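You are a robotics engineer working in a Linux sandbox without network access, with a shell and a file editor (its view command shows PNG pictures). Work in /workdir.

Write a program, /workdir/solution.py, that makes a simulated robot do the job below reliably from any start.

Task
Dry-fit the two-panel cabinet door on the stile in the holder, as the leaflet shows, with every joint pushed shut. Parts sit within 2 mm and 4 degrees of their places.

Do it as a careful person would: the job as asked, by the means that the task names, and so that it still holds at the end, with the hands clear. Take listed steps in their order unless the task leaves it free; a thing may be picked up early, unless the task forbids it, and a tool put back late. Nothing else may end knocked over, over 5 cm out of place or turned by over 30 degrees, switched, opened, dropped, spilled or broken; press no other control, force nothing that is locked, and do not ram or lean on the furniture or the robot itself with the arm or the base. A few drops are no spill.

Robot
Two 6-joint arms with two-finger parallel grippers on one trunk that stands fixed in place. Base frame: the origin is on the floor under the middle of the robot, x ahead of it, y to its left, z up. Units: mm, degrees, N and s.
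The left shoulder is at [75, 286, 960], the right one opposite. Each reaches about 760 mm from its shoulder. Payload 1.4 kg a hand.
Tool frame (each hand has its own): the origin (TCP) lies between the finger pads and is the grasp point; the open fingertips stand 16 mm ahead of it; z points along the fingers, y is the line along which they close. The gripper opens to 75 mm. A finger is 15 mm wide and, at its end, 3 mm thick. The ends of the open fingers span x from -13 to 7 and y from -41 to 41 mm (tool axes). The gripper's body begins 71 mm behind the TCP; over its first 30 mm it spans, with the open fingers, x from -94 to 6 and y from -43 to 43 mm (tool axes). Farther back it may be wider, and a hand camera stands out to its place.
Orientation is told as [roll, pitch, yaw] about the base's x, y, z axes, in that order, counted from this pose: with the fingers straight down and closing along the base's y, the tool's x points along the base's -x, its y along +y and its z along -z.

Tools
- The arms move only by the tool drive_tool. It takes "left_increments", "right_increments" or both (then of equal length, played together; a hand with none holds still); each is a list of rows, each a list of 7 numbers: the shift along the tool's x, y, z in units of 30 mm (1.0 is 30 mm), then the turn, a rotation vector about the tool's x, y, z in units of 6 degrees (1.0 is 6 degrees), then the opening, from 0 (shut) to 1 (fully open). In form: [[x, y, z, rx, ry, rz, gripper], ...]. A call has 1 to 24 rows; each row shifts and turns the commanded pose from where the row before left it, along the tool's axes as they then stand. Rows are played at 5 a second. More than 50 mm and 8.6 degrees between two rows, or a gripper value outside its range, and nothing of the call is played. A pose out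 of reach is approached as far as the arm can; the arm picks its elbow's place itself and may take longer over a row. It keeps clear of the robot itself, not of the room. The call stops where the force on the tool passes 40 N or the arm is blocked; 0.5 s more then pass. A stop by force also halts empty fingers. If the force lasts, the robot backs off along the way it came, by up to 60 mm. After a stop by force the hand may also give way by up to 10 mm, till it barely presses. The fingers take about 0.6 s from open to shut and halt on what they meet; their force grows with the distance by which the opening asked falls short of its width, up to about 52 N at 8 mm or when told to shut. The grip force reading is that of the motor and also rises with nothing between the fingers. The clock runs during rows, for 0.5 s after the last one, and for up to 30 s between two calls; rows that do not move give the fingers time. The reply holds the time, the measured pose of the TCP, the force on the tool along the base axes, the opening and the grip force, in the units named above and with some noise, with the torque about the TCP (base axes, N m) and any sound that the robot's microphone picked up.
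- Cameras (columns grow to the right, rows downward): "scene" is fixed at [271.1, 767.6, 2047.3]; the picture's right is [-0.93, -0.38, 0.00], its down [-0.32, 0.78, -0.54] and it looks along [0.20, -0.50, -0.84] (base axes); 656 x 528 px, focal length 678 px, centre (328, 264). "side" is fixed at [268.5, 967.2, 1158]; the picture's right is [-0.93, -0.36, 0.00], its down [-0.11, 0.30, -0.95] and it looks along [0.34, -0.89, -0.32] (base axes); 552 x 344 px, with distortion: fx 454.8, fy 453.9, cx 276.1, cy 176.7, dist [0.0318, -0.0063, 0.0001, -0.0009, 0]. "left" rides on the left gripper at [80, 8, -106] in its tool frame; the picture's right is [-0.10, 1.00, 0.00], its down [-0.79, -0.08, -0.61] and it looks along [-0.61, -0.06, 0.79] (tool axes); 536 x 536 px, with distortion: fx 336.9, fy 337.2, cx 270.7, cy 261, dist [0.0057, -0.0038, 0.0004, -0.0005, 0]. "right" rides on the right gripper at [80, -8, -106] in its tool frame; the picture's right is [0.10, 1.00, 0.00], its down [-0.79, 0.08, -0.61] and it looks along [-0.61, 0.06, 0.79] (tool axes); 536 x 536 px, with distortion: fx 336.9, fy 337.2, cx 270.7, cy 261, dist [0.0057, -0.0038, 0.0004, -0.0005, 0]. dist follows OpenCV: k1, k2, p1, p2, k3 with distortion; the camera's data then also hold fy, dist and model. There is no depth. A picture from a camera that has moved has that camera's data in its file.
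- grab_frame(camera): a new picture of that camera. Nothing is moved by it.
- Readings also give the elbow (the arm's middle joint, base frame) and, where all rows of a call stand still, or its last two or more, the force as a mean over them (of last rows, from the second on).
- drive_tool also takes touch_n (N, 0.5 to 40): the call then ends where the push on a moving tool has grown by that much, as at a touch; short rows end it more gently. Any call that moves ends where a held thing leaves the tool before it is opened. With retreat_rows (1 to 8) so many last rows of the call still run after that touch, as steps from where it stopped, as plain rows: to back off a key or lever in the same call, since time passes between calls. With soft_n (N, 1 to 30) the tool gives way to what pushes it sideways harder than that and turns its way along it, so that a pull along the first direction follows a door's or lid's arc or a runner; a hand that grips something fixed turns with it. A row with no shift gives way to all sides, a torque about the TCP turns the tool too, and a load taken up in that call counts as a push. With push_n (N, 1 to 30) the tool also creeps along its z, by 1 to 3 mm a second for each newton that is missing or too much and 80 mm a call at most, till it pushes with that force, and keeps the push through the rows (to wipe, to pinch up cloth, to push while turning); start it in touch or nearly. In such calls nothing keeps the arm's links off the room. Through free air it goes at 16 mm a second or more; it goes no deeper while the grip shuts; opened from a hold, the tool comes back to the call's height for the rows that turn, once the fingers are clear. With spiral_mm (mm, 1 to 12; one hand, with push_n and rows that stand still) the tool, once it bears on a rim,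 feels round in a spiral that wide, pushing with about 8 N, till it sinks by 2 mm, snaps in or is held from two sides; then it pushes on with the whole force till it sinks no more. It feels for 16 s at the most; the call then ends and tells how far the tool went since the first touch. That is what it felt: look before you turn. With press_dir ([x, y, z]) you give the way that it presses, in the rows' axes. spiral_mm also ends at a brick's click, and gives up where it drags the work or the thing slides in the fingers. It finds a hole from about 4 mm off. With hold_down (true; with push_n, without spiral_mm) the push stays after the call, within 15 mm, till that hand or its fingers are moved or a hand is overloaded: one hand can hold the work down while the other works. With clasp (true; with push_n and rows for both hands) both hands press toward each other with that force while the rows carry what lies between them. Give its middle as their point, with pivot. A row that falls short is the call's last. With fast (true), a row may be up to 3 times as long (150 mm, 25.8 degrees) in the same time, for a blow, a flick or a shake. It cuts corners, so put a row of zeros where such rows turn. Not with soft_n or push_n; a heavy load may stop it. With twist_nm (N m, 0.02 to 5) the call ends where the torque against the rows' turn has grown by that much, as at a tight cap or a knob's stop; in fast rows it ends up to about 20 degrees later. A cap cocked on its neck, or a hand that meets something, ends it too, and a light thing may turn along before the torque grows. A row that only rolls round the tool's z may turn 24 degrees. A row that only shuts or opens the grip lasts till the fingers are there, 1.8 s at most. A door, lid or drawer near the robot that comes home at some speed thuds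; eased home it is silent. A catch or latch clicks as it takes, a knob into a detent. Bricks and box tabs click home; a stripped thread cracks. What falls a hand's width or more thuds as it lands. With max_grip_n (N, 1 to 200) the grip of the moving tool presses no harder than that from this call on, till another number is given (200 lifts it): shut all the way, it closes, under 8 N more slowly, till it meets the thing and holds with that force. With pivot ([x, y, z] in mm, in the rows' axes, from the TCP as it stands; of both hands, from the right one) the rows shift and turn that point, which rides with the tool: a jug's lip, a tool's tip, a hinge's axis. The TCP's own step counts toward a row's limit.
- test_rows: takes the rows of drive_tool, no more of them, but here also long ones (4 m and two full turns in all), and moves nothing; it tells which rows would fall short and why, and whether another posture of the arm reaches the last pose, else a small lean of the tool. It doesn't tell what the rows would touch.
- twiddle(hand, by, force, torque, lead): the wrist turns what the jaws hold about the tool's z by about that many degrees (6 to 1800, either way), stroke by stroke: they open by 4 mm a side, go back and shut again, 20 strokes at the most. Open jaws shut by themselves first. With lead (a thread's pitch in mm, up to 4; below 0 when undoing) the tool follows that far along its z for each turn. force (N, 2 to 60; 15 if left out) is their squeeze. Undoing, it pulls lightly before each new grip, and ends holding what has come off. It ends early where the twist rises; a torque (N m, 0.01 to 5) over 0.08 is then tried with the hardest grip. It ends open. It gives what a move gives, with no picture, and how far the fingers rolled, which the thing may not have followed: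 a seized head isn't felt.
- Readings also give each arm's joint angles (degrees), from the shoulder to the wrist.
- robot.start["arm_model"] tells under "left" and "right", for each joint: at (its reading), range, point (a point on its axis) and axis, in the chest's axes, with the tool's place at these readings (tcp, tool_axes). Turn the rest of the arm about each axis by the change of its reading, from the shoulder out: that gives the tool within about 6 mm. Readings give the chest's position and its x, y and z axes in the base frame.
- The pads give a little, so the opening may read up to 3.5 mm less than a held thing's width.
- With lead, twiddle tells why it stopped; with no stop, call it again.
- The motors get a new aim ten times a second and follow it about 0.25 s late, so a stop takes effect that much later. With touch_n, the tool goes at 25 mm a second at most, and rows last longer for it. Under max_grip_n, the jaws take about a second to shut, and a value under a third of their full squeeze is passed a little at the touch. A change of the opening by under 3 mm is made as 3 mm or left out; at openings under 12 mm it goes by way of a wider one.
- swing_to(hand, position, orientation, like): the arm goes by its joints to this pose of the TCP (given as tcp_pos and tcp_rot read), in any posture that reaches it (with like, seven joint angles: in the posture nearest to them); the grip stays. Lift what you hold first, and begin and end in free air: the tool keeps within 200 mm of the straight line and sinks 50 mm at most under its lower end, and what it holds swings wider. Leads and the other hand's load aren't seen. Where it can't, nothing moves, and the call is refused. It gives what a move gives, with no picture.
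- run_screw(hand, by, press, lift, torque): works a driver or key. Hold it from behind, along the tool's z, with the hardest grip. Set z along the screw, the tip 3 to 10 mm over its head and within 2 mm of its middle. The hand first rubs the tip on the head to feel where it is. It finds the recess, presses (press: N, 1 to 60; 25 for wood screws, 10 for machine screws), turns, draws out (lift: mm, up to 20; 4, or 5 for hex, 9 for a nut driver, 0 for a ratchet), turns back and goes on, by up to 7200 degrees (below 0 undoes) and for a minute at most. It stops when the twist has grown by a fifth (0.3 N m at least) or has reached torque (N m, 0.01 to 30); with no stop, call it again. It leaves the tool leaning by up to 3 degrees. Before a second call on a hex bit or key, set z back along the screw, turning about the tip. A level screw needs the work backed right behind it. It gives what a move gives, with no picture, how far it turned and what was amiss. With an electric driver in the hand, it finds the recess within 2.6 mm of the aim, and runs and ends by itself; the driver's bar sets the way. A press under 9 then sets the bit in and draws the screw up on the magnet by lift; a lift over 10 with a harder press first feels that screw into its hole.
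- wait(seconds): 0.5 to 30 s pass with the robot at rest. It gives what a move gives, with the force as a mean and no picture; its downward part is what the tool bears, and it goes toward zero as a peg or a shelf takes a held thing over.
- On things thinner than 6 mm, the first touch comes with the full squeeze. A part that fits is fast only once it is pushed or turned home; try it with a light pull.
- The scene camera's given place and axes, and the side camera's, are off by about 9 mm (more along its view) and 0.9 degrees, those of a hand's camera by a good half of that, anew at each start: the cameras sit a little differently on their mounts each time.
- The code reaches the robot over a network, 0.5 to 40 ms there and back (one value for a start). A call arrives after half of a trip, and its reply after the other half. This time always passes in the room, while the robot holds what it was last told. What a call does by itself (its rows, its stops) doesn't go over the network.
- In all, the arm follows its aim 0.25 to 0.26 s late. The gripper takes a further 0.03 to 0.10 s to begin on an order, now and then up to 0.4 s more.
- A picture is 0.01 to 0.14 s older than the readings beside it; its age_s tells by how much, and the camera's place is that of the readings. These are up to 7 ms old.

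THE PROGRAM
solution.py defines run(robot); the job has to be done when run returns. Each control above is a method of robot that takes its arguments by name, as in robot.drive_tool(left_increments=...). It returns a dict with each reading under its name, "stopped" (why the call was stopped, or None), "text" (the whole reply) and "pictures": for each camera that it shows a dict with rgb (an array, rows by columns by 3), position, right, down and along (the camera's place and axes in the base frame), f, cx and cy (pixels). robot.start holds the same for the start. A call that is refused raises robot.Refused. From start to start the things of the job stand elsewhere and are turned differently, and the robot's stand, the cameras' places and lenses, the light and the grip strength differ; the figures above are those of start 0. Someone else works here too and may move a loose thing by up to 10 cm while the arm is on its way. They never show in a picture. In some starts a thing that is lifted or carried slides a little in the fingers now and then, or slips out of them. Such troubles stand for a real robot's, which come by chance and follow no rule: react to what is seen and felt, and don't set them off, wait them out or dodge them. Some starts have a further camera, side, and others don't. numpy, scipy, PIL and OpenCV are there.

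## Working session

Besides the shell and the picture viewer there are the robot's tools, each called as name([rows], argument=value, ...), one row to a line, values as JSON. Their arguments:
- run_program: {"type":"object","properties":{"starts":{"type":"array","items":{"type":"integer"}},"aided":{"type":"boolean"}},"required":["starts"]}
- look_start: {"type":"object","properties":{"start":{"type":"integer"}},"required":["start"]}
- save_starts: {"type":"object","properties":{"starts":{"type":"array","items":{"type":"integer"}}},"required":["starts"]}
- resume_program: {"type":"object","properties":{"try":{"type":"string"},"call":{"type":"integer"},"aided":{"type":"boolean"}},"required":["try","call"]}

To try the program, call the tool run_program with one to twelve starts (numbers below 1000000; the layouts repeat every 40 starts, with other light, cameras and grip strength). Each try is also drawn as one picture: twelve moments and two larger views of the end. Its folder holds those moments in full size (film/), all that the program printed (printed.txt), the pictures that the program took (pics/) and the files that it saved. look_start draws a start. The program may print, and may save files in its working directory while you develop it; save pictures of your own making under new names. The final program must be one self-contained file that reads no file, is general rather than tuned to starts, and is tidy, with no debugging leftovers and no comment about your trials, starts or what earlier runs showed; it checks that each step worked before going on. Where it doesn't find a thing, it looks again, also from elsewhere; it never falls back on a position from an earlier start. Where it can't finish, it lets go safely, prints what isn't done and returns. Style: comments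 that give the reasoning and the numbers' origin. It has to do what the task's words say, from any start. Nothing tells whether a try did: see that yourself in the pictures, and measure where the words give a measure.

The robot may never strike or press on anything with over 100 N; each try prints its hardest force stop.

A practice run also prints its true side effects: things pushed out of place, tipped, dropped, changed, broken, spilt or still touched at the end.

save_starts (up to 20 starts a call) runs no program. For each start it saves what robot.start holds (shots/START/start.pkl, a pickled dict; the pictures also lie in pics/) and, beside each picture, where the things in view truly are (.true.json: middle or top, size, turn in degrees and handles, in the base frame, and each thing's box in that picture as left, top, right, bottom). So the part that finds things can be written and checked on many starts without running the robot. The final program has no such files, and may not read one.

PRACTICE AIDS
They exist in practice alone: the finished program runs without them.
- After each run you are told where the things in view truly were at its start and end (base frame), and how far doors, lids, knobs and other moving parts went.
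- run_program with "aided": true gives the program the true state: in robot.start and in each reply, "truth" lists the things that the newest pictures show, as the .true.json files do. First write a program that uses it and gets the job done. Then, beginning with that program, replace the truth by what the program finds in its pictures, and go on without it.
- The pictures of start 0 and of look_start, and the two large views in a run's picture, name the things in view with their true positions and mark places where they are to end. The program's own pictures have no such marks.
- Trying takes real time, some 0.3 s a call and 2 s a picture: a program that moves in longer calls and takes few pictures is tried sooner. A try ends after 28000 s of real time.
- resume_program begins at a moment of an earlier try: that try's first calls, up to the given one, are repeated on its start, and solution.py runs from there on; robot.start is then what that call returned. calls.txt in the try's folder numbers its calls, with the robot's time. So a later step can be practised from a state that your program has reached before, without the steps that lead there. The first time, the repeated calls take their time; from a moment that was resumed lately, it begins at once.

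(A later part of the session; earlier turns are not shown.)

```bash
cd /workdir; cat src/e_arm.py src/f_parts.py
```

```text
# ---------------------------------------------------------------------------
# One arm: where it truly is, and how to make its soft joints go where they should
# ---------------------------------------------------------------------------

# The joints act like springs to their aims (N m a degree) and trail them by their friction
# (degrees); both follow from the torques and lags that the readings show.
STIFFNESS = np.array([80, 80, 80, 10, 10, 10]) * DEG
FRICTION = np.array([0.15, 0.42, 0.12, 0.1, 0.15, 0.15])
# Weights that the motors do not allow for may hang at these points: the link, then x, y and z.
BURDENS = np.array([(1, 0, 0, 200), (2, -60, 0, 200), (3, 0, 0, 74), (6, 0, 0, 0), (6, -90, 0, -100),
                    (6, 50, 40, -100), (6, 50, -40, -100)])
# How far the readings may be off: six joint zeros, the shoulder's pose, the tool's pose.
DOUBT = np.array([1.5, 1.5, 1.5, 4, 2, 2, 25, 22, 10, 1, 1, 1.2, 1.5, 1.5, 1.5, 0.6, 0.6, 0.6])
WOBBLE = np.array([1.0, 1.0, 1.0, 0.25, 0.25, 0.25])     # what that model leaves unexplained
LONGEST_LEAD = 215.0                    # with its aim 240 mm ahead, the arm counts as blocked


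class Setback(Exception):
    """A step went wrong in a way that a fresh look and another attempt may mend."""


class NoWay(Setback):
    """A move could not be planned; nothing has moved."""


class Arm:
    def __init__(self, robot, name):
        self.robot, self.name, self.side = robot, name, 1 if name == "left" else -1
        self.mount = camera_mount(self.side)
        self.error, self.doubt, self.sightings = np.zeros(18), np.diag(DOUBT), []
        self.local = np.eye(4)          # what the newest picture adds to the model
        # Why the joints lag: the burdens (N), each joint's friction and the rest (degrees).
        self.causes = np.concatenate([np.zeros(7), FRICTION, np.zeros(6)])
        self.cause_doubt = np.diag(np.concatenate([np.full(7, 1.5), FRICTION / 2, np.full(6, 0.15)]) ** 2)
        self.opening, self.squeeze = OPEN, 200
        self.held = self.grasp = None   # the part in the jaws, and the tool's pose in its frame
        self.gripped = 0.0              # the part's width between the jaws
        self.other = None
        self.read(robot.start)
        self.aim = self.q

    def read(self, reply):
        def get(key):
            return np.array(reply[f"{self.name}_{key}"], float)

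        roll, pitch, yaw = get("tcp_rot")
        joints = np.delete(get("joint angles"), 2)
        # The pose is told more finely than the angles, but is ambiguous near a stretched arm.
        fine, _ = inverse(self.side, pose(rz(yaw) @ ry(pitch) @ rx(roll) @ DOWN, get("tcp_pos")))
        self.q = fine if np.abs(fine - joints).max() < 0.5 else joints
        self.width, self.force = float(get("grip_width")), get("wrist_force")
        self.carry()

    def slipped(self):
        return self.held and self.width < self.gripped - 4.5

    def carry(self):
        if self.held:
            self.held.T = self.tool() @ inv(self.grasp)

    # -- where the arm is

    def model(self, q, error):
        return (exp6(error[..., 6:12]) @ forward(self.side, q + error[..., :6])
                @ exp6(error[..., 12:]))

    def tool(self, q=None):
        return self.local @ self.model(self.q if q is None else q, self.error)

    def solve(self, T):
        """The readings at which the tool is truly at T, and the leeway (mm) left to the limits."""
        T = inv(self.local @ exp6(self.error[6:12])) @ T @ inv(exp6(self.error[12:]))
        q, stretch = inverse(self.side, T)
        q = q - self.error[:6]
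        return q, np.minimum(stretch, 2 * np.minimum(q - LOW, HIGH - q).min(-1))

    def balls(self, q=None, opening=None):
        q = self.q if q is None else q
        base = self.local @ exp6(self.error[6:12])
        frames = links(self.side, q + self.error[:6])
        rest = np.stack([apply(base @ frames[int(n)], p) for n, *p, _ in LINK_BALLS], -2)
        hand = hand_centres(self.tool(q), self.width if opening is None else opening)
        return np.concatenate([hand, rest], -2)

    def screen(self):
        return Body("hand", hand_shape(round(self.width)), self.tool())

    def camera_doubt(self):
        """The spread of the camera's pose, in its own frame."""
        camera = self.model(self.q, self.error) @ self.mount
        moved = self.model(self.q, self.error + 0.01 * self.doubt.T) @ self.mount
        spread = log6(inv(camera) @ moved).T / 0.01
        return np.linalg.cholesky(spread @ spread.T + np.diag(WOBBLE ** 2))

    def learn(self, camera, covariance):
        """Refits the model to all sightings of the camera's true pose, this one included."""
        weight = np.linalg.inv(np.linalg.cholesky(covariance + np.diag(WOBBLE ** 2)))
        self.sightings = self.sightings[:8] + self.sightings[8:][-50:] + [(self.q, camera, weight)]
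        q, seen, weights = map(np.array, zip(*self.sightings))

        def misses(error):
            off = log6(inv(self.model(q, error[..., None, :]) @ self.mount) @ seen)
            return (weights @ off[..., None])[..., 0]

        for _ in range(3):
            miss = misses(self.error)
            J = ((misses(self.error + np.diag(0.01 * DOUBT)) - miss) / 0.01).reshape(18, -1).T
            trust = np.repeat(1 / (1 + (miss ** 2).sum(1) / 30), 6)[:, None]
            H = J.T @ (trust * J) + np.eye(18)
            step = np.linalg.solve(H, (trust * J).T @ miss.ravel() + self.error / DOUBT)
            self.error = self.error - DOUBT * step
        self.doubt = DOUBT[:, None] * np.linalg.cholesky(np.linalg.inv(H))

    def fix(self, camera):
        self.local = camera @ inv(self.model(self.q, self.error) @ self.mount)

    # -- moving

    def play(self, aims, **options):
        """Sends the joints' aims as rows. After a stop the robot aims at where it stands."""
        aims = np.vstack([self.aim, np.clip(aims, LOW, HIGH)])
        poses = forward(self.side, aims)
        steps = log6(inv(poses[:-1]) @ poses[1:])
        pieces = np.maximum(norm(steps[:, :3]) / 48, norm(steps[:, 3:]) / 8.2).astype(int) + 1
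        aims = np.vstack([np.linspace(a, b, n + 1)[1:] for a, b, n in zip(aims, aims[1:], pieces)])
        for at in range(0, len(aims), 24):
            poses = forward(self.side, np.vstack([self.aim, aims[at:at + 24]]))
            steps = log6(inv(poses[:-1]) @ poses[1:]) / (30, 30, 30, 6, 6, 6)
            rows = np.column_stack([steps, np.full(len(steps), self.opening / OPEN)])
            reply = self.robot.drive_tool(**{f"{self.name}_increments": rows.tolist()}, **options)
            self.aim = aims[at:at + 24][-1]
            self.read(reply)
            self.other.read(reply)
            if reply["stopped"]:
                self.aim = self.q
                raise Setback(f"the {self.name} arm was stopped: {reply['stopped']}")
            if "out of reach" in reply["text"]:
                self.anchor()

    def anchor(self):
        """Rows only tell steps, so the robot is once told in full the pose that it aims at."""
        T = forward(self.side, self.q)
        with warnings.catch_warnings():
            warnings.simplefilter("ignore")
            angles = Rotation.from_matrix(T[:3, :3] @ DOWN).as_euler("xyz", degrees=True)
        self.aim = self.q
        with contextlib.suppress(self.robot.Refused):
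            self.read(self.robot.swing_to(hand=self.name, position=T[:3, 3].tolist(),
                                          orientation=angles.tolist()))

    def glide(self, aims, speed=30.0, rest=1):
        """Through the given aims at up to `speed` mm a row, starting and ending gently."""
        aims = np.vstack([self.aim, aims])
        fine = np.vstack([np.linspace(a, b, 8, endpoint=False) for a, b in zip(aims, aims[1:])]
                         + [aims[-1]])
        poses = forward(self.side, fine)
        steps = log6(inv(poses[:-1]) @ poses[1:])
        length = np.maximum(norm(steps[:, :3]), 5 * norm(steps[:, 3:])) / speed
        way = np.concatenate([[0], np.cumsum(length + 1e-9)])
        count = int(np.ceil(way[-1] + min(2.0, way[-1])))
        pace = np.minimum(np.minimum(np.arange(count), np.arange(count)[::-1]) + 1, 3)
        marks = np.cumsum(pace) / pace.sum() * way[-1]
        rows = np.column_stack([np.interp(marks, way, column) for column in fine.T])
        self.play(np.vstack([rows] + [rows[-1]] * rest))

    def lead(self, q, force, point=PINCH):
        """How far the aims must be ahead of the joints to exert a force at a point of the tool."""
        q = q + self.error[:6]
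        return torques(self.side, q, apply(forward(self.side, q), point), force) / STIFFNESS

    def lags(self, q, travel):
        """What each cause adds to the joints' lag, when they have just travelled to q."""
        frames = np.array(links(self.side, q))[BURDENS[:, 0]]
        points = apply(frames, BURDENS[:, None, 1:])[:, 0]
        sags = torques(self.side, q, points, Z) * (np.arange(6) <= BURDENS[:, :1]) / STIFFNESS
        return np.hstack([sags.T, np.diag(np.tanh(travel / 0.15)), np.eye(6)])

    def aim_for(self, q, travel=np.zeros(6)):
        """The aims at which the joints come to rest at q, in free air."""
        load = self.lead(q, Z * self.held.kind.weight, inv(self.grasp)[:3, 3]) if self.held else 0
        return q + self.lags(q, travel) @ self.causes + load

    def learn_lag(self, q, travel):
        """A Kalman step on what the joints have fallen short of q; wild misses count little."""
        H, miss = self.lags(q, travel), q - self.q
        P = self.cause_doubt + np.diag([0] * 13 + [0.03 ** 2] * 6)
        # The robot's own solution for the joints is a millimetre or so off, more than that when
        # it is put in degrees of a stretched arm.
        slack = inverse(self.side, pose(EYE, 1.5 * EYE) @ forward(self.side, q))[0] - q
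        S = H @ P @ H.T + np.diag((0.7 * FRICTION) ** 2) + slack.T @ slack
        gain = P @ H.T @ np.linalg.inv(S) / (1 + miss @ np.linalg.solve(S, miss) / 40)
        self.causes, self.cause_doubt = self.causes + gain @ miss, P - gain @ H @ P

    def give(self, q):
        """How many mm the aim has to go down for each newton of a push, in a stack of postures."""
        ahead = self.tool(q[..., None, :] + np.eye(6))[..., 2, 3] - self.tool(q)[..., None, 2, 3]
        return (ahead ** 2 / DEG / 1000 / STIFFNESS).sum(-1)

    def through(self, path, speed=30.0, free=False, force=0 * Z, point=PINCH):
        """Takes the joints through a path of readings, bearing with a force on what they meet.

        If the path ends in `free` air, it teaches how the joints lag.
        """
        travels = np.diff([self.q, *path], axis=0)
        self.glide([self.aim_for(q, travel) + self.lead(q, force, point)
                    for q, travel in zip(path, travels)], speed)
        if free:
            log_lag(self, path[-1], travels[-1])
            self.learn_lag(path[-1], travels[-1])

    def straight(self, T):
        """The readings along a straight line from here to T."""
        start = self.tool()
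        way = log6(inv(start) @ T)
        count = int(max(norm(way[:3]) / 12, norm(way[3:]) / 4)) + 1
        path, leeway = self.solve(start @ exp6(np.linspace(0, way, count + 1)[1:]))
        if leeway.min() < -3:
            raise NoWay(f"the {self.name} arm does not reach")
        return list(path)

    def move(self, T, speed=12.0, **options):
        self.through(self.straight(T), speed, **options)

    def settle(self, T, within=1.2, tries=4, points=(PINCH,)):
        """Moves to T and nudges until some points of the tool are there: the joints stick and slip."""
        self.move(T, free=True)
        goal, _ = self.solve(T)
        for attempt in range(tries):
            miss = norm((apply(self.tool(), points) - apply(T, points)) * (1, 1, 0.5)).max()
            if miss < within:
                break
            if miss > 6: say('FAR', attempt, self.name, log6(inv(T) @ self.tool()), goal - self.q, self.force)
            if miss > 8 and attempt > 1:
                raise Setback(f"something holds the {self.name} arm back")
            self.glide([self.aim + 0.8 * (goal - self.q)])

    def shove(self, travel, force, point=PINCH, aside=0 * Z):
        """Pushes down through a point of the tool, on something that may give by `travel`.

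        The push swings round the vertical, as the joints' friction would else cant the part.
        """
        q, _ = self.solve(shift(z=-np.linspace(0, min(travel, 14), 24)) @ self.tool())
        give = self.give(q[-1])
        force = min(force, LONGEST_LEAD / give)
        ramp = int(force * give / 40) + 1
        down = np.interp(range(24), (-1, ramp, 22 - ramp, 22), (0, force, force, 2))
        swing = np.interp(range(24), (ramp - 1, 20 - ramp, 22 - ramp), (0, 1, 0))[:, None]
        forces = swing * ((2 + force / 12) * rz(65 * np.arange(24))[..., 0] + aside) - np.outer(down, Z)
        with contextlib.suppress(Setback):
            self.play(q + self.aim_for(q[-1]) - q[-1] + self.lead(q[-1], forces, point))
        self.relax(-Z, point)

    def relax(self, force=0 * Z, point=PINCH):
        self.glide([self.aim_for(self.q) + self.lead(self.q, force, point)])

    def jaws(self, opening, squeeze=200):
        self.opening, options = float(np.clip(opening, 0, OPEN)), {}
        if squeeze != self.squeeze:
            self.squeeze = options["max_grip_n"] = squeeze
        self.play([self.aim] * 3, **options)


# ---------------------------------------------------------------------------
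# The parts: how they can be gripped, and where they go
# ---------------------------------------------------------------------------

HALF_TURNS = [pose(R) for R in (EYE, rz(180), rx(180), ry(180))]


def grips(closing, points, approaches, beyond, cost=0.0):
    """Tool poses that close along a part's axis, with the tips `beyond` mm past a point."""
    return [(pose(np.column_stack([np.cross(y, z), y, z]), p + (beyond - 16) * z), closing, cost)
            for p in np.array(points, float) for z in approaches
            for y in (EYE[closing], -EYE[closing])]


def fan(middle, axis, angles):
    return turn(axis, np.array(angles)) @ middle


class Kind:
    """`flips` leave the part the same; the grasps are given once and repeated for every flip."""

    def __init__(self, shape, weight, flips, grasps, lift=32, leans=(0,)):
        self.shape, self.weight, self.flips = shape, weight, np.array(flips)
        self.lift, self.leans = lift, leans
        radius = shape.half[1]
        x, z = grid(*[np.linspace(radius - h, h - radius, int(np.ceil(h / 9)) + 1)
                      for h in shape.half[::2]])
        self.balls, self.radii = np.column_stack([x, 0 * x, z]), np.full(len(x), radius)
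        rows = {tuple((flip @ T).round(1).ravel() + 0.0): (flip @ T, 2 * shape.half[axis], cost)
                for flip in HALF_TURNS for T, axis, cost in grasps}
        T, width, cost = map(np.array, zip(*rows.values()))
        palm = hand_centres(T, width)[:, ~FINGER_BALLS]
        free = box_gaps(palm, HAND_BALLS[~FINGER_BALLS, 3], np.eye(4), shape.half).min(1) > 5
        self.grasps = Grasps(T[free], width[free], cost[free], self.way_out(T[free]))

    def way_out(self, grasps):
        """How far a hand has to draw back from a grasp till even shut fingers are 12 mm clear."""
        steps = np.arange(24, 130, 6)
        fingers = hand_centres(grasps[..., None, :, :] @ shift(z=-steps), 0)[..., FINGER_BALLS, :]
        gaps = box_gaps(fingers, HAND_BALLS[FINGER_BALLS, 3], np.eye(4), self.shape.half).min(-1)
        return steps[(gaps > 12).argmax(-1)]

    def flip_between(self, a, b, within):
        """The flip that turns pose a into pose b, to within so many degrees, or None."""
        return next((flip for flip in self.flips if norm(log6(inv(a @ flip) @ b)[3:]) < within), None)


class Grasps:
    def __init__(self, T, width, cost, back):
        self.T, self.width, self.cost, self.back = T, width, cost, back
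        self.approach = np.maximum(back, 42)    # from this far back the part is looked at

    def __getitem__(self, index):
        return Grasps(self.T[index], self.width[index], self.cost[index], self.back[index])


def rail_grasps():
    """Across the width the fingers cross the grooves; along them they could slip in."""
    return (grips(0, [(0, 0, z) for z in (0, 22, 44)], fan(Y, 0, range(-60, 61, 15)), 5)
            + grips(1, [(0, 0, z) for z in (0, 25, 50)], fan(-Z, 1, range(0, 151, 30)), 3, 0.1))


# Weights are those of pine, beech and plywood of these sizes.
TENON_KIND = Kind(TENON, 0.04, HALF_TURNS,
                  grips(0, [(0, 0, 10.5)], fan(-Z, 0, (0, 20, 35, 45, 52, 60, 70, 80, 90)), 6.5)
                  + grips(0, [(0, 0, 10.5)], fan(-Z, 0, (60, 75, 90, 105, 120)), 1.0, 1.0)
                  + grips(1, [(0, 0, 10.5)], fan(-Z, 1, (0, 25, 50, 75)), 4.5, 0.2))
NARROW_KIND = Kind(NARROW_RAIL, 0.5, HALF_TURNS[::2], rail_grasps())
WIDE_KIND = Kind(WIDE_RAIL, 0.6, HALF_TURNS, rail_grasps())
STILE_KIND = Kind(STILE, 1.5, HALF_TURNS[:2], [
    grasp for x in (0, 32, 60) for grasp in
    grips(1, [(x, 0, 8)], fan(-Z, 1, range(-60, 61, 15)), 2, x / 150)
    + (grips(2, [(x, 0, 0)], fan(Y, 2, range(-45, 46, 15)), 5, x / 150) if x else [])],
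    45, (0, 10, 20, 30, 40))
PANEL_KIND = Kind(PANEL, 0.6, HALF_TURNS,
                  grips(1, [(x, 0, 60) for x in (0, 24, 48)], fan(-Z, 1, range(-60, 61, 20)), 3)
                  + grips(1, [(48.5, 0, z) for z in (0, 30, 58)],
                          fan(-X, 1, range(-60, 61, 20)), 3), 40)


class Part(Body):
    shape = property(lambda self: self.kind.shape)      # a closer look may change a rail's kind

    def __init__(self, name, kind, T=np.eye(4), carrier=None):
        self.name, self.kind, self.T, self.carrier, self.examined = name, kind, T, carrier, False
        self.jammed = False             # in its seat, so that it has to come out again
        self.home = carrier and (carrier, inv(carrier.T) @ T)       # its place in its tray


class Seat:
    """A part's place on its host. It goes in straight down, and meets its mates `entry` mm above.

    Each of its `ways` is an angle by which the hand may be out of line with it (where the arm
    does not reach otherwise), a height at which the hand lets go, and the cost of that. `joints`
    are the places along it where it is a push fit, and `pushes` the forces that the grip passes
    on. A part for a long, narrow slot comes in tilted by `wedge` degrees, one edge first.
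    """

    def __init__(self, name, kind, host, offset, entry, ways, joints=(), pushes=(), wedge=0):
        self.name, self.kind, self.host, self.offset = name, kind, host, offset
        self.entry, self.ways, self.joints = entry, ways, joints
        self.pushes, self.wedge = pushes, wedge
        self.part = None

    @property
    def T(self):
        return (self.host.part if isinstance(self.host, Seat) else self.host).T @ self.offset

    def flip(self, part):
        """How a part that is at least started into this seat is turned in it, or else None."""
        misses = self.misses(part.T)
        if part.kind is self.kind and not part.jammed and np.abs(misses[:, :2]).max() < 4 and (
                -4 < misses[:, 2].max() < self.entry - 1):
            return self.kind.flip_between(self.T, part.T, 12)

    def snap(self, T):
        """The pose nearest to T that the seat allows: only height and a little tilt are free."""
        off = log6(inv(self.T) @ T)
        half = self.kind.shape.half
        if self.gaps(T).max() < 0.5:
            return self.T
        # The play is about half a millimetre at the mouth; a long part tilts by its joints' gaps.
        loose = 0.6 / max(self.entry - abs(off[2]), 8) / DEG
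        tilt = np.clip(off[3:5], -loose, loose)
        tilt[1] = off[4] if half[0] > half[2] else tilt[1]
        foot = Z * (8 - half[2]) * np.sign(self.T[2, 2])
        return self.T @ shift(z=off[2]) @ about(foot, rx(tilt[0]) @ ry(tilt[1]))

    def gaps(self, T):
        """How far each joint stands open."""
        ends = self.kind.shape.half[0] * np.array([-1, 1])
        return np.interp(self.joints or [0], ends, self.misses(T)[:, 2])

    def misses(self, T):
        """How far each end of the lower edge of a part at T is off: along, across and up."""
        half = self.kind.shape.half
        R = inv(self.T)[:3, :3] @ T[:3, :3]
        ends = np.array([(s * half[0], 0, -half[2] * np.sign(self.T[2, 2])) for s in (-1, 1)])
        off = apply(T, ends * np.sign(np.diag(R))) - apply(self.T, ends)
        return off @ np.column_stack([self.T[:3, 0], np.cross(Z, self.T[:3, 0]), Z])


def seats(holder):
    """The leaflet's six steps. A tenon goes in by half its length; the grooves are 8.6 mm deep."""
    def tenon(name, host, offset):
        return Seat(name, TENON_KIND, host, offset, 19.5, [(0, 0, 0), (0, 6, 0.8)], [0], (14, 22))

    places = list(zip(("left", "middle", "right"), MORTISES))
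    stile = Seat("lower stile", STILE_KIND, holder, np.eye(4), 30, wedge=8, ways=[(0, 0, 0)]
                 + [(lean, 24, 0.3 + (lean / 12) ** 2) for lean in (4, 8, 12, 15, 19, 24, 30)])
    rails = [Seat(f"{name} rail", NARROW_KIND if x else WIDE_KIND, stile,
                  pose(rz(180 * (x > 0)), (x, 0, 87.5)), 19.5, [(0, 0, 0)], [0], (16, 26, 34))
             for name, x in places]
    panels = [Seat(f"{name} panel", PANEL_KIND, stile, shift(x, 0, 86), 138.6, wedge=16,
                   ways=[(lean, hold, hold / 80 + lean / 30 + (lean / 25) ** 2)
                         for lean in (0, 8, 15, 22, 30, 38) for hold in (0, 20, 45, 80)])
              for name, x in zip(("left", "right"), BAYS)]
    top = Seat("upper stile", STILE_KIND, stile, pose(rx(180), (0, 0, 175)), 19.5,
               [(0, 0, 0), (0, 9, 0.2), (0, 14, 0.5)], MORTISES, (16,))
    return [stile, *(tenon(f"lower {name} tenon", stile, shift(x, 0, 22.5)) for name, x in places),
            *rails, *panels,
            *(tenon(f"upper {name} tenon", rail, shift(z=65)) for (name, _), rail in zip(places, rails)),
            top]
```

```bash
cd /workdir; cat src/g_cell.py src/h_plan.py
```

```text
# ---------------------------------------------------------------------------
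# The work cell: what is known of the things, looking at them, and getting past them
# ---------------------------------------------------------------------------

SOFT = 0.5                              # less support than this: not seen where it was expected
PARKED = np.array([-85, 0, 88, 80, 90, 0.0])    # beside the shoulder, hiding none of the bench


def zone(lo, hi):
    middle, half = bounds(corners(lo, hi))
    return Body("zone", block_shape(2 * half), shift(*middle))


class Cell:
    def __init__(self, robot):
        self.robot, self.bodies = robot, []
        self.left, self.right = self.arms = [Arm(robot, name) for name in ("left", "right")]
        self.left.other, self.right.other = self.right, self.left
        self.rng = np.random.default_rng(1)
        self.holder, self.door = None, []       # door: the parts that are in their seats
        self.seats, self.unseen = [], []
        self.cameras = {}                       # the poses of the room's cameras, once known
        self.setbacks = 0                       # at the present step
        self.missing = []                       # groups of bodies whose place is not known
        self.displaced = {}                     # where things stood that have to be put back
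        self.keep_out = [zone((-150, -460, 0), (160, 460, 850))]        # the robot's own trunk

    @property
    def fixed(self):
        return [self.holder, *self.door]

    def group(self, body):
        """A body by itself, or a tray followed by all that stands in it."""
        tray = body.carrier or body
        return [tray] + [other for other in self.bodies if other.carrier is tray]

    def leaders(self):
        return [body for body in self.bodies if not body.carrier and body not in self.fixed]

    def lose(self, body):
        group = self.group(body)
        group[0].examined = False
        for bodies in (self.bodies, self.door):
            bodies[:] = [other for other in bodies if other not in group]
        self.missing.append(group)

    def open_seats(self):
        return [seat for seat in self.seats if seat.part not in self.door]

    def seat(self, seat, part, flip):
        """From now on the part counts as a piece of the door, with the axes of its seat."""
        seat.part, part.T, part.examined = part, seat.snap(part.T @ inv(flip)), True
        self.door.append(part)

    def hand_with(self, part):
        return next((arm for arm in self.arms if arm.held is part), None)

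    # -- looking

    def picture(self, camera):
        view = View(self.robot.grab_frame(camera=camera)["pictures"][camera])
        view.screens = [arm.screen() for arm in self.arms]
        return view

    def view(self, arm):
        view = self.picture(arm.name)
        view.T = arm.tool() @ arm.mount
        return view

    def look(self, arms, freedoms=(), reach=12, views=None, least=SOFT):
        """Fits the hand cameras, and what the freedoms set free, to new pictures.

        Nothing is changed unless every freed body that is in sight was found.
        """
        views = views or [self.view(arm) for arm in arms]
        cameras = [Freedom([view] + [arm.held] * bool(arm.held), view.T, arm.camera_doubt())
                   for arm, view in zip(arms, views)]
        freed = [body for freedom in freedoms for body in freedom.members]
        fit = Fit(views, list(dict.fromkeys(self.fixed + freed)), self.bodies,
                  [*freedoms, *cameras], reach)
        fit.found = fit.support()[0] > least and fit.support()[1] > 8 and all(
            share > least or length < 5 for share, length in
            (fit.support(freedom.members) for freedom in freedoms))
        if not fit.found:
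            fit.place(0 * fit.x)
            return fit
        for arm, view, camera in zip(arms, views, cameras):
            share, length = fit.support(self.fixed, view)
            if share > 0.6 and length > 60:
                arm.learn(view.T, fit.covariance(camera))
            arm.fix(view.T)
        for arm in self.arms:
            if arm.held:
                arm.grasp = inv(arm.held.T) @ arm.tool() if arm.held in freed else arm.grasp
        return fit

    def locate(self, arms, freedoms, reach=12, least=SOFT):
        """A look that has to succeed; the first freedom is widened until it does."""
        views = [self.view(arm) for arm in arms]
        for share in (SOFT, SOFT, least):
            if self.look(arms, freedoms, reach, views, share).found:
                return
            freedoms[0].spread, reach = 1.8 * freedoms[0].spread, 1.6 * reach
        raise Setback(f"the {freedoms[0].members[0].name} is not where it should be")

    def resting(self, body, mm):
        """A loose thing can slide on the bench; so can a tray, with all that stands in it."""
        group = self.group(body)
        return Freedom(group, pose(EYE, group[0].T[:3, 3]), [mm, mm, 0.4, 0.3, 0.3, mm / 3])

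    def loose(self, body, mm):
        """As above; besides, a part in a tray has 1.5 mm of play, and leans by up to 6 degrees."""
        return [self.resting(body, mm)] + [
            Freedom([part], part.T @ shift(z=8 - part.shape.half[2]),
                    [1, 0.4, 0.3, min(mm / 2, 4), 0.3, 0.3])
            for part in self.group(body)[1:] if part is body or part.shape is PANEL]

    def rocking(self):
        """The door has about 1 mm of play along the holder, and can lean a little in it."""
        slide = np.clip((inv(self.holder.T) @ self.door[0].T)[0, 3], -1.2, 1.2)
        back = self.holder.T @ shift(slide) @ inv(self.door[0].T)
        for part in self.door:
            part.T = back @ part.T
        return Freedom(list(self.door), self.holder.T @ shift(z=-22.5),
                       [0.6, 0.25, 0.3, 0.4, 0.1, 0.08])

    @staticmethod
    def in_jaws(arm, mm=2.5, degrees=5.0, tilt=0.8):
        """A gripped part can slide along the pads and turn about the line of closing."""
        return Freedom([arm.held], arm.tool() @ shift(*PINCH), [mm, 0.4, mm, tilt, degrees, tilt])

    # -- getting about

    def obstacles(self, *but):
        """While something tall is missing, all the room that it might take up is kept out of."""
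        unseen = any(body.shape is LEAFLET or body.shape is PANEL and body.carrier
                     for group in self.missing for body in group)
        return [body for body in self.bodies + self.keep_out + self.unseen * unseen if body not in but]

    def gaps(self, arm, q, opening=None, but=()):
        """How far the arm, and what it holds, stays clear of all else in these postures."""
        balls, other = arm.balls(q, opening), arm.other.balls()
        things = self.obstacles(arm.held, *but)
        gap = np.minimum(body_gap(balls, ARM_RADII, things),
                         ball_gap(balls, ARM_RADII, other, ARM_RADII))
        if arm.held:
            kind = arm.held.kind
            part = apply(arm.tool(q) @ inv(arm.grasp), kind.balls)
            own = slice(len(HAND_BALLS), None)
            gap = np.minimum.reduce([
                gap, body_gap(part, kind.radii, things), ball_gap(part, kind.radii, other, ARM_RADII),
                ball_gap(part, kind.radii, balls[..., own, :], ARM_RADII[own])])
        return gap

    def route(self, arm, goal):
        """The shortest clear way over a few likely stops; its legs are only checked when needed."""
        ends = np.array([arm.q, goal])
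        tools, end_gaps = arm.tool(ends), self.gaps(arm, ends)

        def clear(q):
            # The soft arm strays by about 10 mm on the way; near the ends less room must do.
            away = norm(arm.tool(q)[:, None, :3, 3] - tools[:, :3, 3])
            needed = np.minimum((end_gaps - 2 + 0.25 * away).min(1), 20 if arm.sightings else 45)
            return self.gaps(arm, q) > needed

        stops = [shift(back, 0, up) @ tools @ shift(z=out) for back, up, out in
                 ((0, 50, 0), (0, 0, -60), (-40, 110, 0), (-90, 60, 0), (-90, 190, 0))]
        stops, leeway = arm.solve(np.vstack(stops))
        stops = stops[leeway > 2]
        for count in (0, 60, 200):
            share = self.rng.uniform(size=(count, 6))
            extra = ends[0] + share * (ends[1] - ends[0]) + self.rng.normal(size=(count, 6)) * 22
            nodes = np.clip(np.vstack([stops, extra - (0, 15, 0, 0, 0, 0)]), LOW + 4, HIGH - 4)
            nodes[:, 2] = np.maximum(nodes[:, 2], 22)
            nodes = np.vstack([ends, nodes[clear(nodes)]]) if len(nodes) else ends
            length = norm((nodes[:, None] - nodes) * (8, 8, 6, 4, 3, 2)) + 30
            checked = set()
            for _ in range(150):
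                total, before = dijkstra(length, indices=1, return_predecessors=True)
                if np.isinf(total[0]):
                    break
                way = [0]
                while way[-1] != 1:
                    way.append(before[way[-1]])
                for a, b in set(zip(way, way[1:])) - checked:
                    leg = np.linspace(nodes[a], nodes[b], int(length[a, b] / 18) + 2)[1:-1]
                    if not clear(leg).all():
                        length[a, b] = length[b, a] = np.inf
                        break
                    checked.add((a, b))
                else:
                    return list(nodes[way[1:]])
        raise NoWay(f"the {arm.name} arm finds no clear way")

    def travel(self, arm, T):
        arm.local = np.eye(4)
        arm.carry()
        goal, leeway = arm.solve(T)
        if leeway < -3:
            raise NoWay(f"the {arm.name} arm does not reach")
        arm.through(self.route(arm, np.clip(goal, LOW, HIGH)), 24 if arm.held else 32, free=True)

    def shut(self, arm):
        """Shuts an empty hand, where nothing can get between its fingers."""
        if self.gaps(arm, arm.q, 0) < 4:
            self.park(arm)
        arm.jaws(0)
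        if arm.width > 4:
            arm.jaws(arm.width + 16)
            raise Setback(f"something is between the {arm.name} fingers")

    def park(self, arm):
        if norm(arm.q - PARKED) > 12:
            arm.local = np.eye(4)
            self.travel(arm, arm.tool(PARKED))

    def watch(self, arm, points, avoid=(), across=(), fresh=(), dips=(8, 22, 36, 50, 65),
              ranges=(190, 260, 340)):
        """Takes the arm's camera to where it sees the points, off the other arm's postures `avoid`.

        A line of sight at right angles to the ways `across` is preferred, and a posture unlike the
        postures `fresh`.
        """
        middle = points.mean(0)
        heading, dip, spin, far = grid(range(-100, 101, 20), dips, range(-90, 91, 45), ranges)
        # The fingers fill the picture's lower half, so the points go 16 degrees above its middle.
        sight = rz(heading) @ ry(dip)
        upside_down = np.array([[0, 0, 1], [1, 0, 0], [0, 1, 0]])
        cameras = pose(sight @ upside_down @ rz(spin) @ rx(-16),
                       middle - far[:, None] * sight[..., 0])
        q, leeway = arm.solve(cameras @ inv(arm.mount))
        cost = far / 200 + np.abs(spin) / 400 + norm(q - arm.q) / 400
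        for way in across:
            cost += 1.5 * np.abs(sight[..., 0] @ way)
        for posture in fresh:
            cost += 3 * np.exp(-(norm(q - posture) / 60) ** 2)
        index = np.flatnonzero(leeway > 10)
        index = index[self.gaps(arm, q[index]) > (22 if arm.sightings else 55)]
        other, screens = arm.other, [arm.other.screen()]
        walls = [body for body in self.fixed if not overlaps(points, [body])]
        for posture in avoid:
            index = index[ball_gap(arm.balls(q[index]), ARM_RADII, other.balls(posture, OPEN),
                                   ARM_RADII) > 30]
            screens = [Body("hand", screens[0].shape, other.tool(posture))]
        local = apply(inv(cameras), points)
        slope = local[..., :2] / np.maximum(local[..., 2:], 1)
        seen = (np.abs(slope) < 0.72).all(2) & (slope[..., 1] < -0.05)
        index = index[np.argsort((cost - 5 * seen.mean(1))[index])][:120]
        for i in index:
            seen[i] &= first_hit(cameras[i, :3, 3], points, screens + walls) > 1
        for i in index[np.argsort((cost - 5 * seen.mean(1))[index])][:15:3]:
            with contextlib.suppress(NoWay):
                return self.travel(arm, cameras[i] @ inv(arm.mount))
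        raise NoWay(f"the {arm.name} arm finds no place to look from")

    def attend(self, arm, poses, points):
        """Brings the arm to the first of its poses, with the other hand watching from the side."""
        watch = functools.partial(self.watch, arm.other, points, avoid=arm.solve(np.array(poses))[0],
                                  across=[(poses[0] @ arm.mount)[:3, 2]])
        try:
            watch()
            self.travel(arm, poses[0])
        except NoWay as e:
            say('NOWAY', e)
            with contextlib.suppress(NoWay):
                self.park(arm.other)
            self.travel(arm, poses[0])
            with contextlib.suppress(NoWay):
                watch()

    # -- the cameras on the hands

    def find_fingers(self, arm):
        """Locates the camera on its mount from the fingertips, seen dark against the wall."""
        for pitch, heading in ((78, -10), (88, -35), (70, 10), (95, 0)):
            self.travel(arm, pose(rz(heading * arm.side) @ ry(-pitch) @ DOWN,
                                  (450, 300 * arm.side, 1120)))
            mounts = []
            for opening in (45, OPEN):
                arm.jaws(opening)
                mounts.append(mount_from_tips(self.picture(arm.name), arm.side, arm.width))
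            if np.abs(log6(inv(mounts[0]) @ mounts[1])).max() < 0.8:
                arm.mount = mounts[1]
                return
        raise Setback(f"the {arm.name} camera does not show its fingertips")


def mount_from_tips(view, side, width):
    """The camera's pose in the tool's frame that puts both fingertips where the picture has them."""
    view.T = nominal = camera_mount(side)
    tips = np.array([(FINGERTIP + width / 2 * Y) * (1, sign, 1) for sign in (-1, 1)])
    seen = []
    for tip in tips:
        # A window round the tip, enlarged five times and turned so that the tip points up.
        at, beside = view.project(np.array([tip, tip + Y]))
        right = unit(beside - at)
        up = np.array([right[1], -right[0]])
        v, u = np.mgrid[-45:45:0.2, -45:45:0.2]
        where = (at + u[..., None] * right - v[..., None] * up).astype(np.float32)
        grey = cv2.remap(view.channels[..., 0], where, None, cv2.INTER_CUBIC)
        dark = grey < (np.percentile(grey, 3) + np.percentile(grey, 60)) / 2
        top = np.argmax(dark.any(1))
        seen.append(where[top, int(np.flatnonzero(dark[top:top + 7].any(0)).mean()) if dark.any()
                          else 0])

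    def misses(x):
        view.T = nominal @ exp6([*x[:3], 0, 0, x[3]])
        return np.append((view.project(tips) - seen).ravel(), x[3] / 5)

    misses(least_squares(misses, np.zeros(4)).x)
    return view.T


# ---------------------------------------------------------------------------
# Planning: which hand grips a part how, and whether it has to change hands on its way
# ---------------------------------------------------------------------------

HANDOVER = 1.0                          # costs are counted in hand-overs


def tipped(T, axis, angle, centre=None):
    """Tool poses turned about an axis through their pinch, or through another centre."""
    R = exp6(np.concatenate([0 * axis, axis * angle], -1))[..., :3, :3]
    centre = apply(T, PINCH) if centre is None else centre
    return pose(R, centre - (R @ centre[..., None])[..., 0]) @ T


def cramp(gap, leeway):
    """What it costs to work close to things, or close to the arm's limits."""
    return np.where((gap > 0.5) & (leeway > 1), 0.7 * np.clip(1 - gap / 8, 0, 1)
                    + 0.6 * np.clip(1 - leeway / 35, 0, 1) ** 2, np.inf)


def pick_pose(arm, part, grasp, lean):
    """Where the jaws shut. A leaning hand tips the part into line as it grips and lifts."""
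    T = part.T @ grasp
    across = unit(T[..., :3, 1] * (1, 1, 0))
    outward = np.sign((across * (T[..., :3, 3] - (60, 300 * arm.side, 0))).sum(-1, keepdims=True))
    return tipped(T, np.cross(across * outward, Z), lean)


def pick_opening(width, lean):
    return np.minimum(width + 20 + lean / 2, OPEN)


def pick_options(cell, arm, part):
    """The cost of each grasp for taking the part from where it rests, and the lean it needs."""
    grasps = part.kind.grasps
    best, leans = np.full(len(grasps.T), np.inf), np.zeros(len(grasps.T))
    for lean in part.kind.leans:
        T = pick_pose(arm, part, grasps.T, lean)
        q, leeway = arm.solve(np.array([T, T @ shift(z=-grasps.approach / 2),
                                        T @ shift(z=-grasps.approach), shift(z=part.kind.lift) @ T]))
        leeway, cost = leeway.min(0), grasps.cost + (lean / 25) ** 2
        i = np.flatnonzero((leeway > 1) & (cost < best))
        balls = arm.balls(q[:3, i], pick_opening(grasps.width[i], lean))
        cost = cost[i] + cramp(body_gap(balls, ARM_RADII, cell.obstacles()).min(0), leeway[i])
        leans[i[cost < best[i]]] = lean
        best[i] = np.minimum(best[i], cost)
    return best, leans


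def pick_cost(cell, part):
    return min(pick_options(cell, arm, part)[0].min() for arm in cell.arms)


class Fitting:
    """One way to put a part into its seat: turned by a flip, with the hand leaning forward."""

    def __init__(self, seat, flip, lean, hold):
        self.seat, self.flip, self.lean, self.hold = seat, flip, lean, hold
        self.tilt = max(lean, seat.wedge)       # of the part as it arrives
        # A squat part that is let go at the mouth rights itself by its weight.
        self.last_tilt = lean if hold > seat.entry - 8 else 0

    def tool(self, grasp, height, tilt, beyond=0.0):
        """The tool's pose with the part above its seat, tilted toward the robot about its foot.

        The foot is the near lower edge, `beyond` mm farther from the robot than in the seat. Below
        a tilt of `lean` the hand turns no more, and the part has to turn between the fingers.
        """
        T, half = self.seat.T, self.seat.kind.shape.half
        axis = T[:3, 0] * -np.sign(T[1, 0])
        away = np.cross(Z, axis)
        T = pose(EYE, Z * height + away * beyond) @ T
        foot = T[:3, 3] - Z * half[2] - away * half[1]
        return tipped(tipped(T @ self.flip @ grasp, axis, tilt, foot), axis, max(self.lean - tilt, 0))


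def seat_options(cell, arm, part, seat, grasps):
    """The cost of each grasp for fitting the part, and the way that it would be fitted."""
    best, ways = np.full(len(grasps.T), np.inf), np.full(len(grasps.T), None)
    things = cell.obstacles(part)
    for (lean, hold, extra), flip in itertools.product(seat.ways, part.kind.flips):
        way = Fitting(seat, flip, lean, hold)
        cost = grasps.cost + extra
        i = np.flatnonzero(cost < best)
        G = grasps.T[i]
        last = way.tool(G, hold, way.last_tilt)
        q, leeway = arm.solve(np.array([last, last @ shift(z=-grasps.back[i]),
                                        way.tool(G, seat.entry - 2, way.last_tilt),
                                        way.tool(G, seat.entry + 10, way.tilt)]))
        leeway = leeway.min(0)
        i, q, leeway = i[leeway > 1], q[:, leeway > 1], leeway[leeway > 1]
        gap = body_gap(arm.balls(q, grasps.width[i] + 6), ARM_RADII, things).min(0)
        cost = cost[i] + cramp(gap, leeway) + bool(seat.joints) * arm.give(q[0]) / 25
        ways[i[cost < best[i]]] = way
        best[i] = np.minimum(best[i], cost)
    return best, ways


class Meetings:
    """Random poses of a part in the air over the bench, where both hands may reach it."""

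    def __init__(self, cell, part):
        self.cell, self.part, count = cell, part, 700
        x = max(cell.holder.T[0, 3] - 150, 390)
        self.T = pose(Rotation.random(count, random_state=cell.rng).as_matrix(),
                      cell.rng.uniform((x - 30, -70, 860), (x + 40, 70, 1080), (count, 3)))

    def reached(self, arm, grasps):
        return arm.solve(self.T @ grasps.T[:, None])[1] > 20

    def costs(self, giver, given, taken):
        """For every pair of a grasp of the giver and one of the other hand."""
        chances = self.reached(giver, given) @ self.reached(giver.other, taken).T.astype(float)
        cost = np.full(chances.shape, np.inf)
        holding = hand_centres(given.T, given.width + 6)
        taking = hand_centres(taken.T, pick_opening(taken.width, 0) - 6)
        for i, row in enumerate(chances):
            j = np.flatnonzero(row > 1)
            gap = ball_gap(holding[i], HAND_BALLS[:, 3], taking[j], HAND_BALLS[:, 3])
            cost[i, j] = np.where(gap > 4, HANDOVER + 1 / row[j] + np.clip(1 - gap / 16, 0, 1),
                                  np.inf)
        return cost

    def best(self, giver, given, taken):
        """The part's pose at which one pair of grasps has the most room, or None."""
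        taker, kind, things = giver.other, self.part.kind, self.cell.obstacles(self.part)
        (a, a_leeway), (b, b_leeway) = (
            arm.solve(self.T @ G.T @ shift(z=np.linspace(0, -G.approach, 3))[:, None])
            for arm, G in ((giver, given), (taker, taken)))
        leeway = np.minimum(a_leeway, b_leeway).min(0)
        i = np.flatnonzero(leeway > 8)
        a, b = giver.balls(a[:, i], given.width + 8), taker.balls(b[:, i], taken.width + 14)
        part, arms = apply(self.T[i], kind.balls), slice(len(HAND_BALLS), None)
        room = np.minimum.reduce([
            body_gap(a, ARM_RADII, things).min(0), body_gap(b, ARM_RADII, things).min(0),
            body_gap(part, kind.radii, things),
            *(ball_gap(p[0][:, arms], ARM_RADII[arms], q[0], ARM_RADII) for p, q in ((a, b), (b, a))),
            *(ball_gap(p[0][:, arms], ARM_RADII[arms], part, kind.radii) for p in (a, b))])
        hands = np.minimum(ball_gap(a[0], ARM_RADII, b, ARM_RADII),
                           ball_gap(a, ARM_RADII, b[0], ARM_RADII)).min(0)
        cost = self.T[i, 2, 3] / 200 - np.minimum(room, 45) / 30 - np.minimum(leeway[i], 50) / 50
        cost[(room < 18) | (hands < 2)] = np.inf
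        return self.T[i[cost.argmin()]] if np.isfinite(cost).any() else None


def cheapest(cost, count):
    index = np.argsort(cost)[:count]
    return index[np.isfinite(cost[index])]


class Plan:
    """The cheapest chain of grasps from where a part is into its seat; only its start is kept.

    `arm` has or takes the part by `grasp` (leaning by `lean`). It then fits it in the `way`
    given, or else passes it on at the pose `meeting` to the other hand's grasp `taken`.
    """

    def __init__(self, cell, part, seat):
        self.part, grasps, self.cost = part, part.kind.grasps[:], np.inf
        # What has failed is not just repeated: each setback makes the choice more random.
        grasps.cost = grasps.cost + cell.rng.uniform(0, 0.2 * cell.setbacks, len(grasps.cost))
        self.way = self.meeting = None
        ends = {arm: seat_options(cell, arm, part, seat, grasps) for arm in cell.arms}
        holder = cell.hand_with(part)
        if holder:
            held = Grasps(holder.grasp[None], np.array([holder.width]),
                          np.array([0.5 * max(cell.setbacks - 1, 0)]), part.kind.way_out(holder.grasp[None]))
            starts = {holder: (held, np.zeros(1), np.zeros(1))}
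        else:
            starts = {arm: (grasps, *pick_options(cell, arm, part)) for arm in cell.arms}
        for arm, (first, cost, leans) in starts.items():
            end, ways = seat_options(cell, arm, part, seat, first) if holder else ends[arm]
            i = np.argmin(cost + end)
            if cost[i] + end[i] < self.cost:
                self.cost, self.way = cost[i] + end[i], ways[i]
                self.arm, self.grasp, self.lean = arm, first[i], leans[i]
        meetings = Meetings(cell, part)
        for twice, (arm, (first, cost, leans)) in itertools.product((0, 1), starts.items()):
            end = ends[arm if twice else arm.other][0]
            if cost.min() + end.min() + (1 + twice) * HANDOVER >= self.cost:
                continue
            i, k = cheapest(cost, 12 if twice else 36), cheapest(end, 16 if twice else 48)
            if twice:
                j = np.arange(len(grasps.T))
                back = meetings.costs(arm, grasps[k], grasps).T + end[k]
            else:
                j, back = k, end[k, None]
            there = cost[i, None] + meetings.costs(arm, first[i], grasps[j]) + grasps.cost[j]
            for _ in range(25):
                total = there + back.min(1)
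                a, b = np.unravel_index(total.argmin(), total.shape)
                c = back[b].argmin()
                if total[a, b] >= self.cost:
                    break
                if twice and meetings.best(arm.other, grasps[j[b]], grasps[k[c]]) is None:
                    back[b, c] = np.inf
                elif (meeting := meetings.best(arm, first[i[a]], grasps[j[b]])) is None:
                    there[a, b] = np.inf
                else:
                    self.cost, self.way, self.meeting = total[a, b], None, meeting
                    self.arm, self.grasp, self.lean = arm, first[i[a]], leans[i[a]]
                    self.taken = grasps[j[b]]
```

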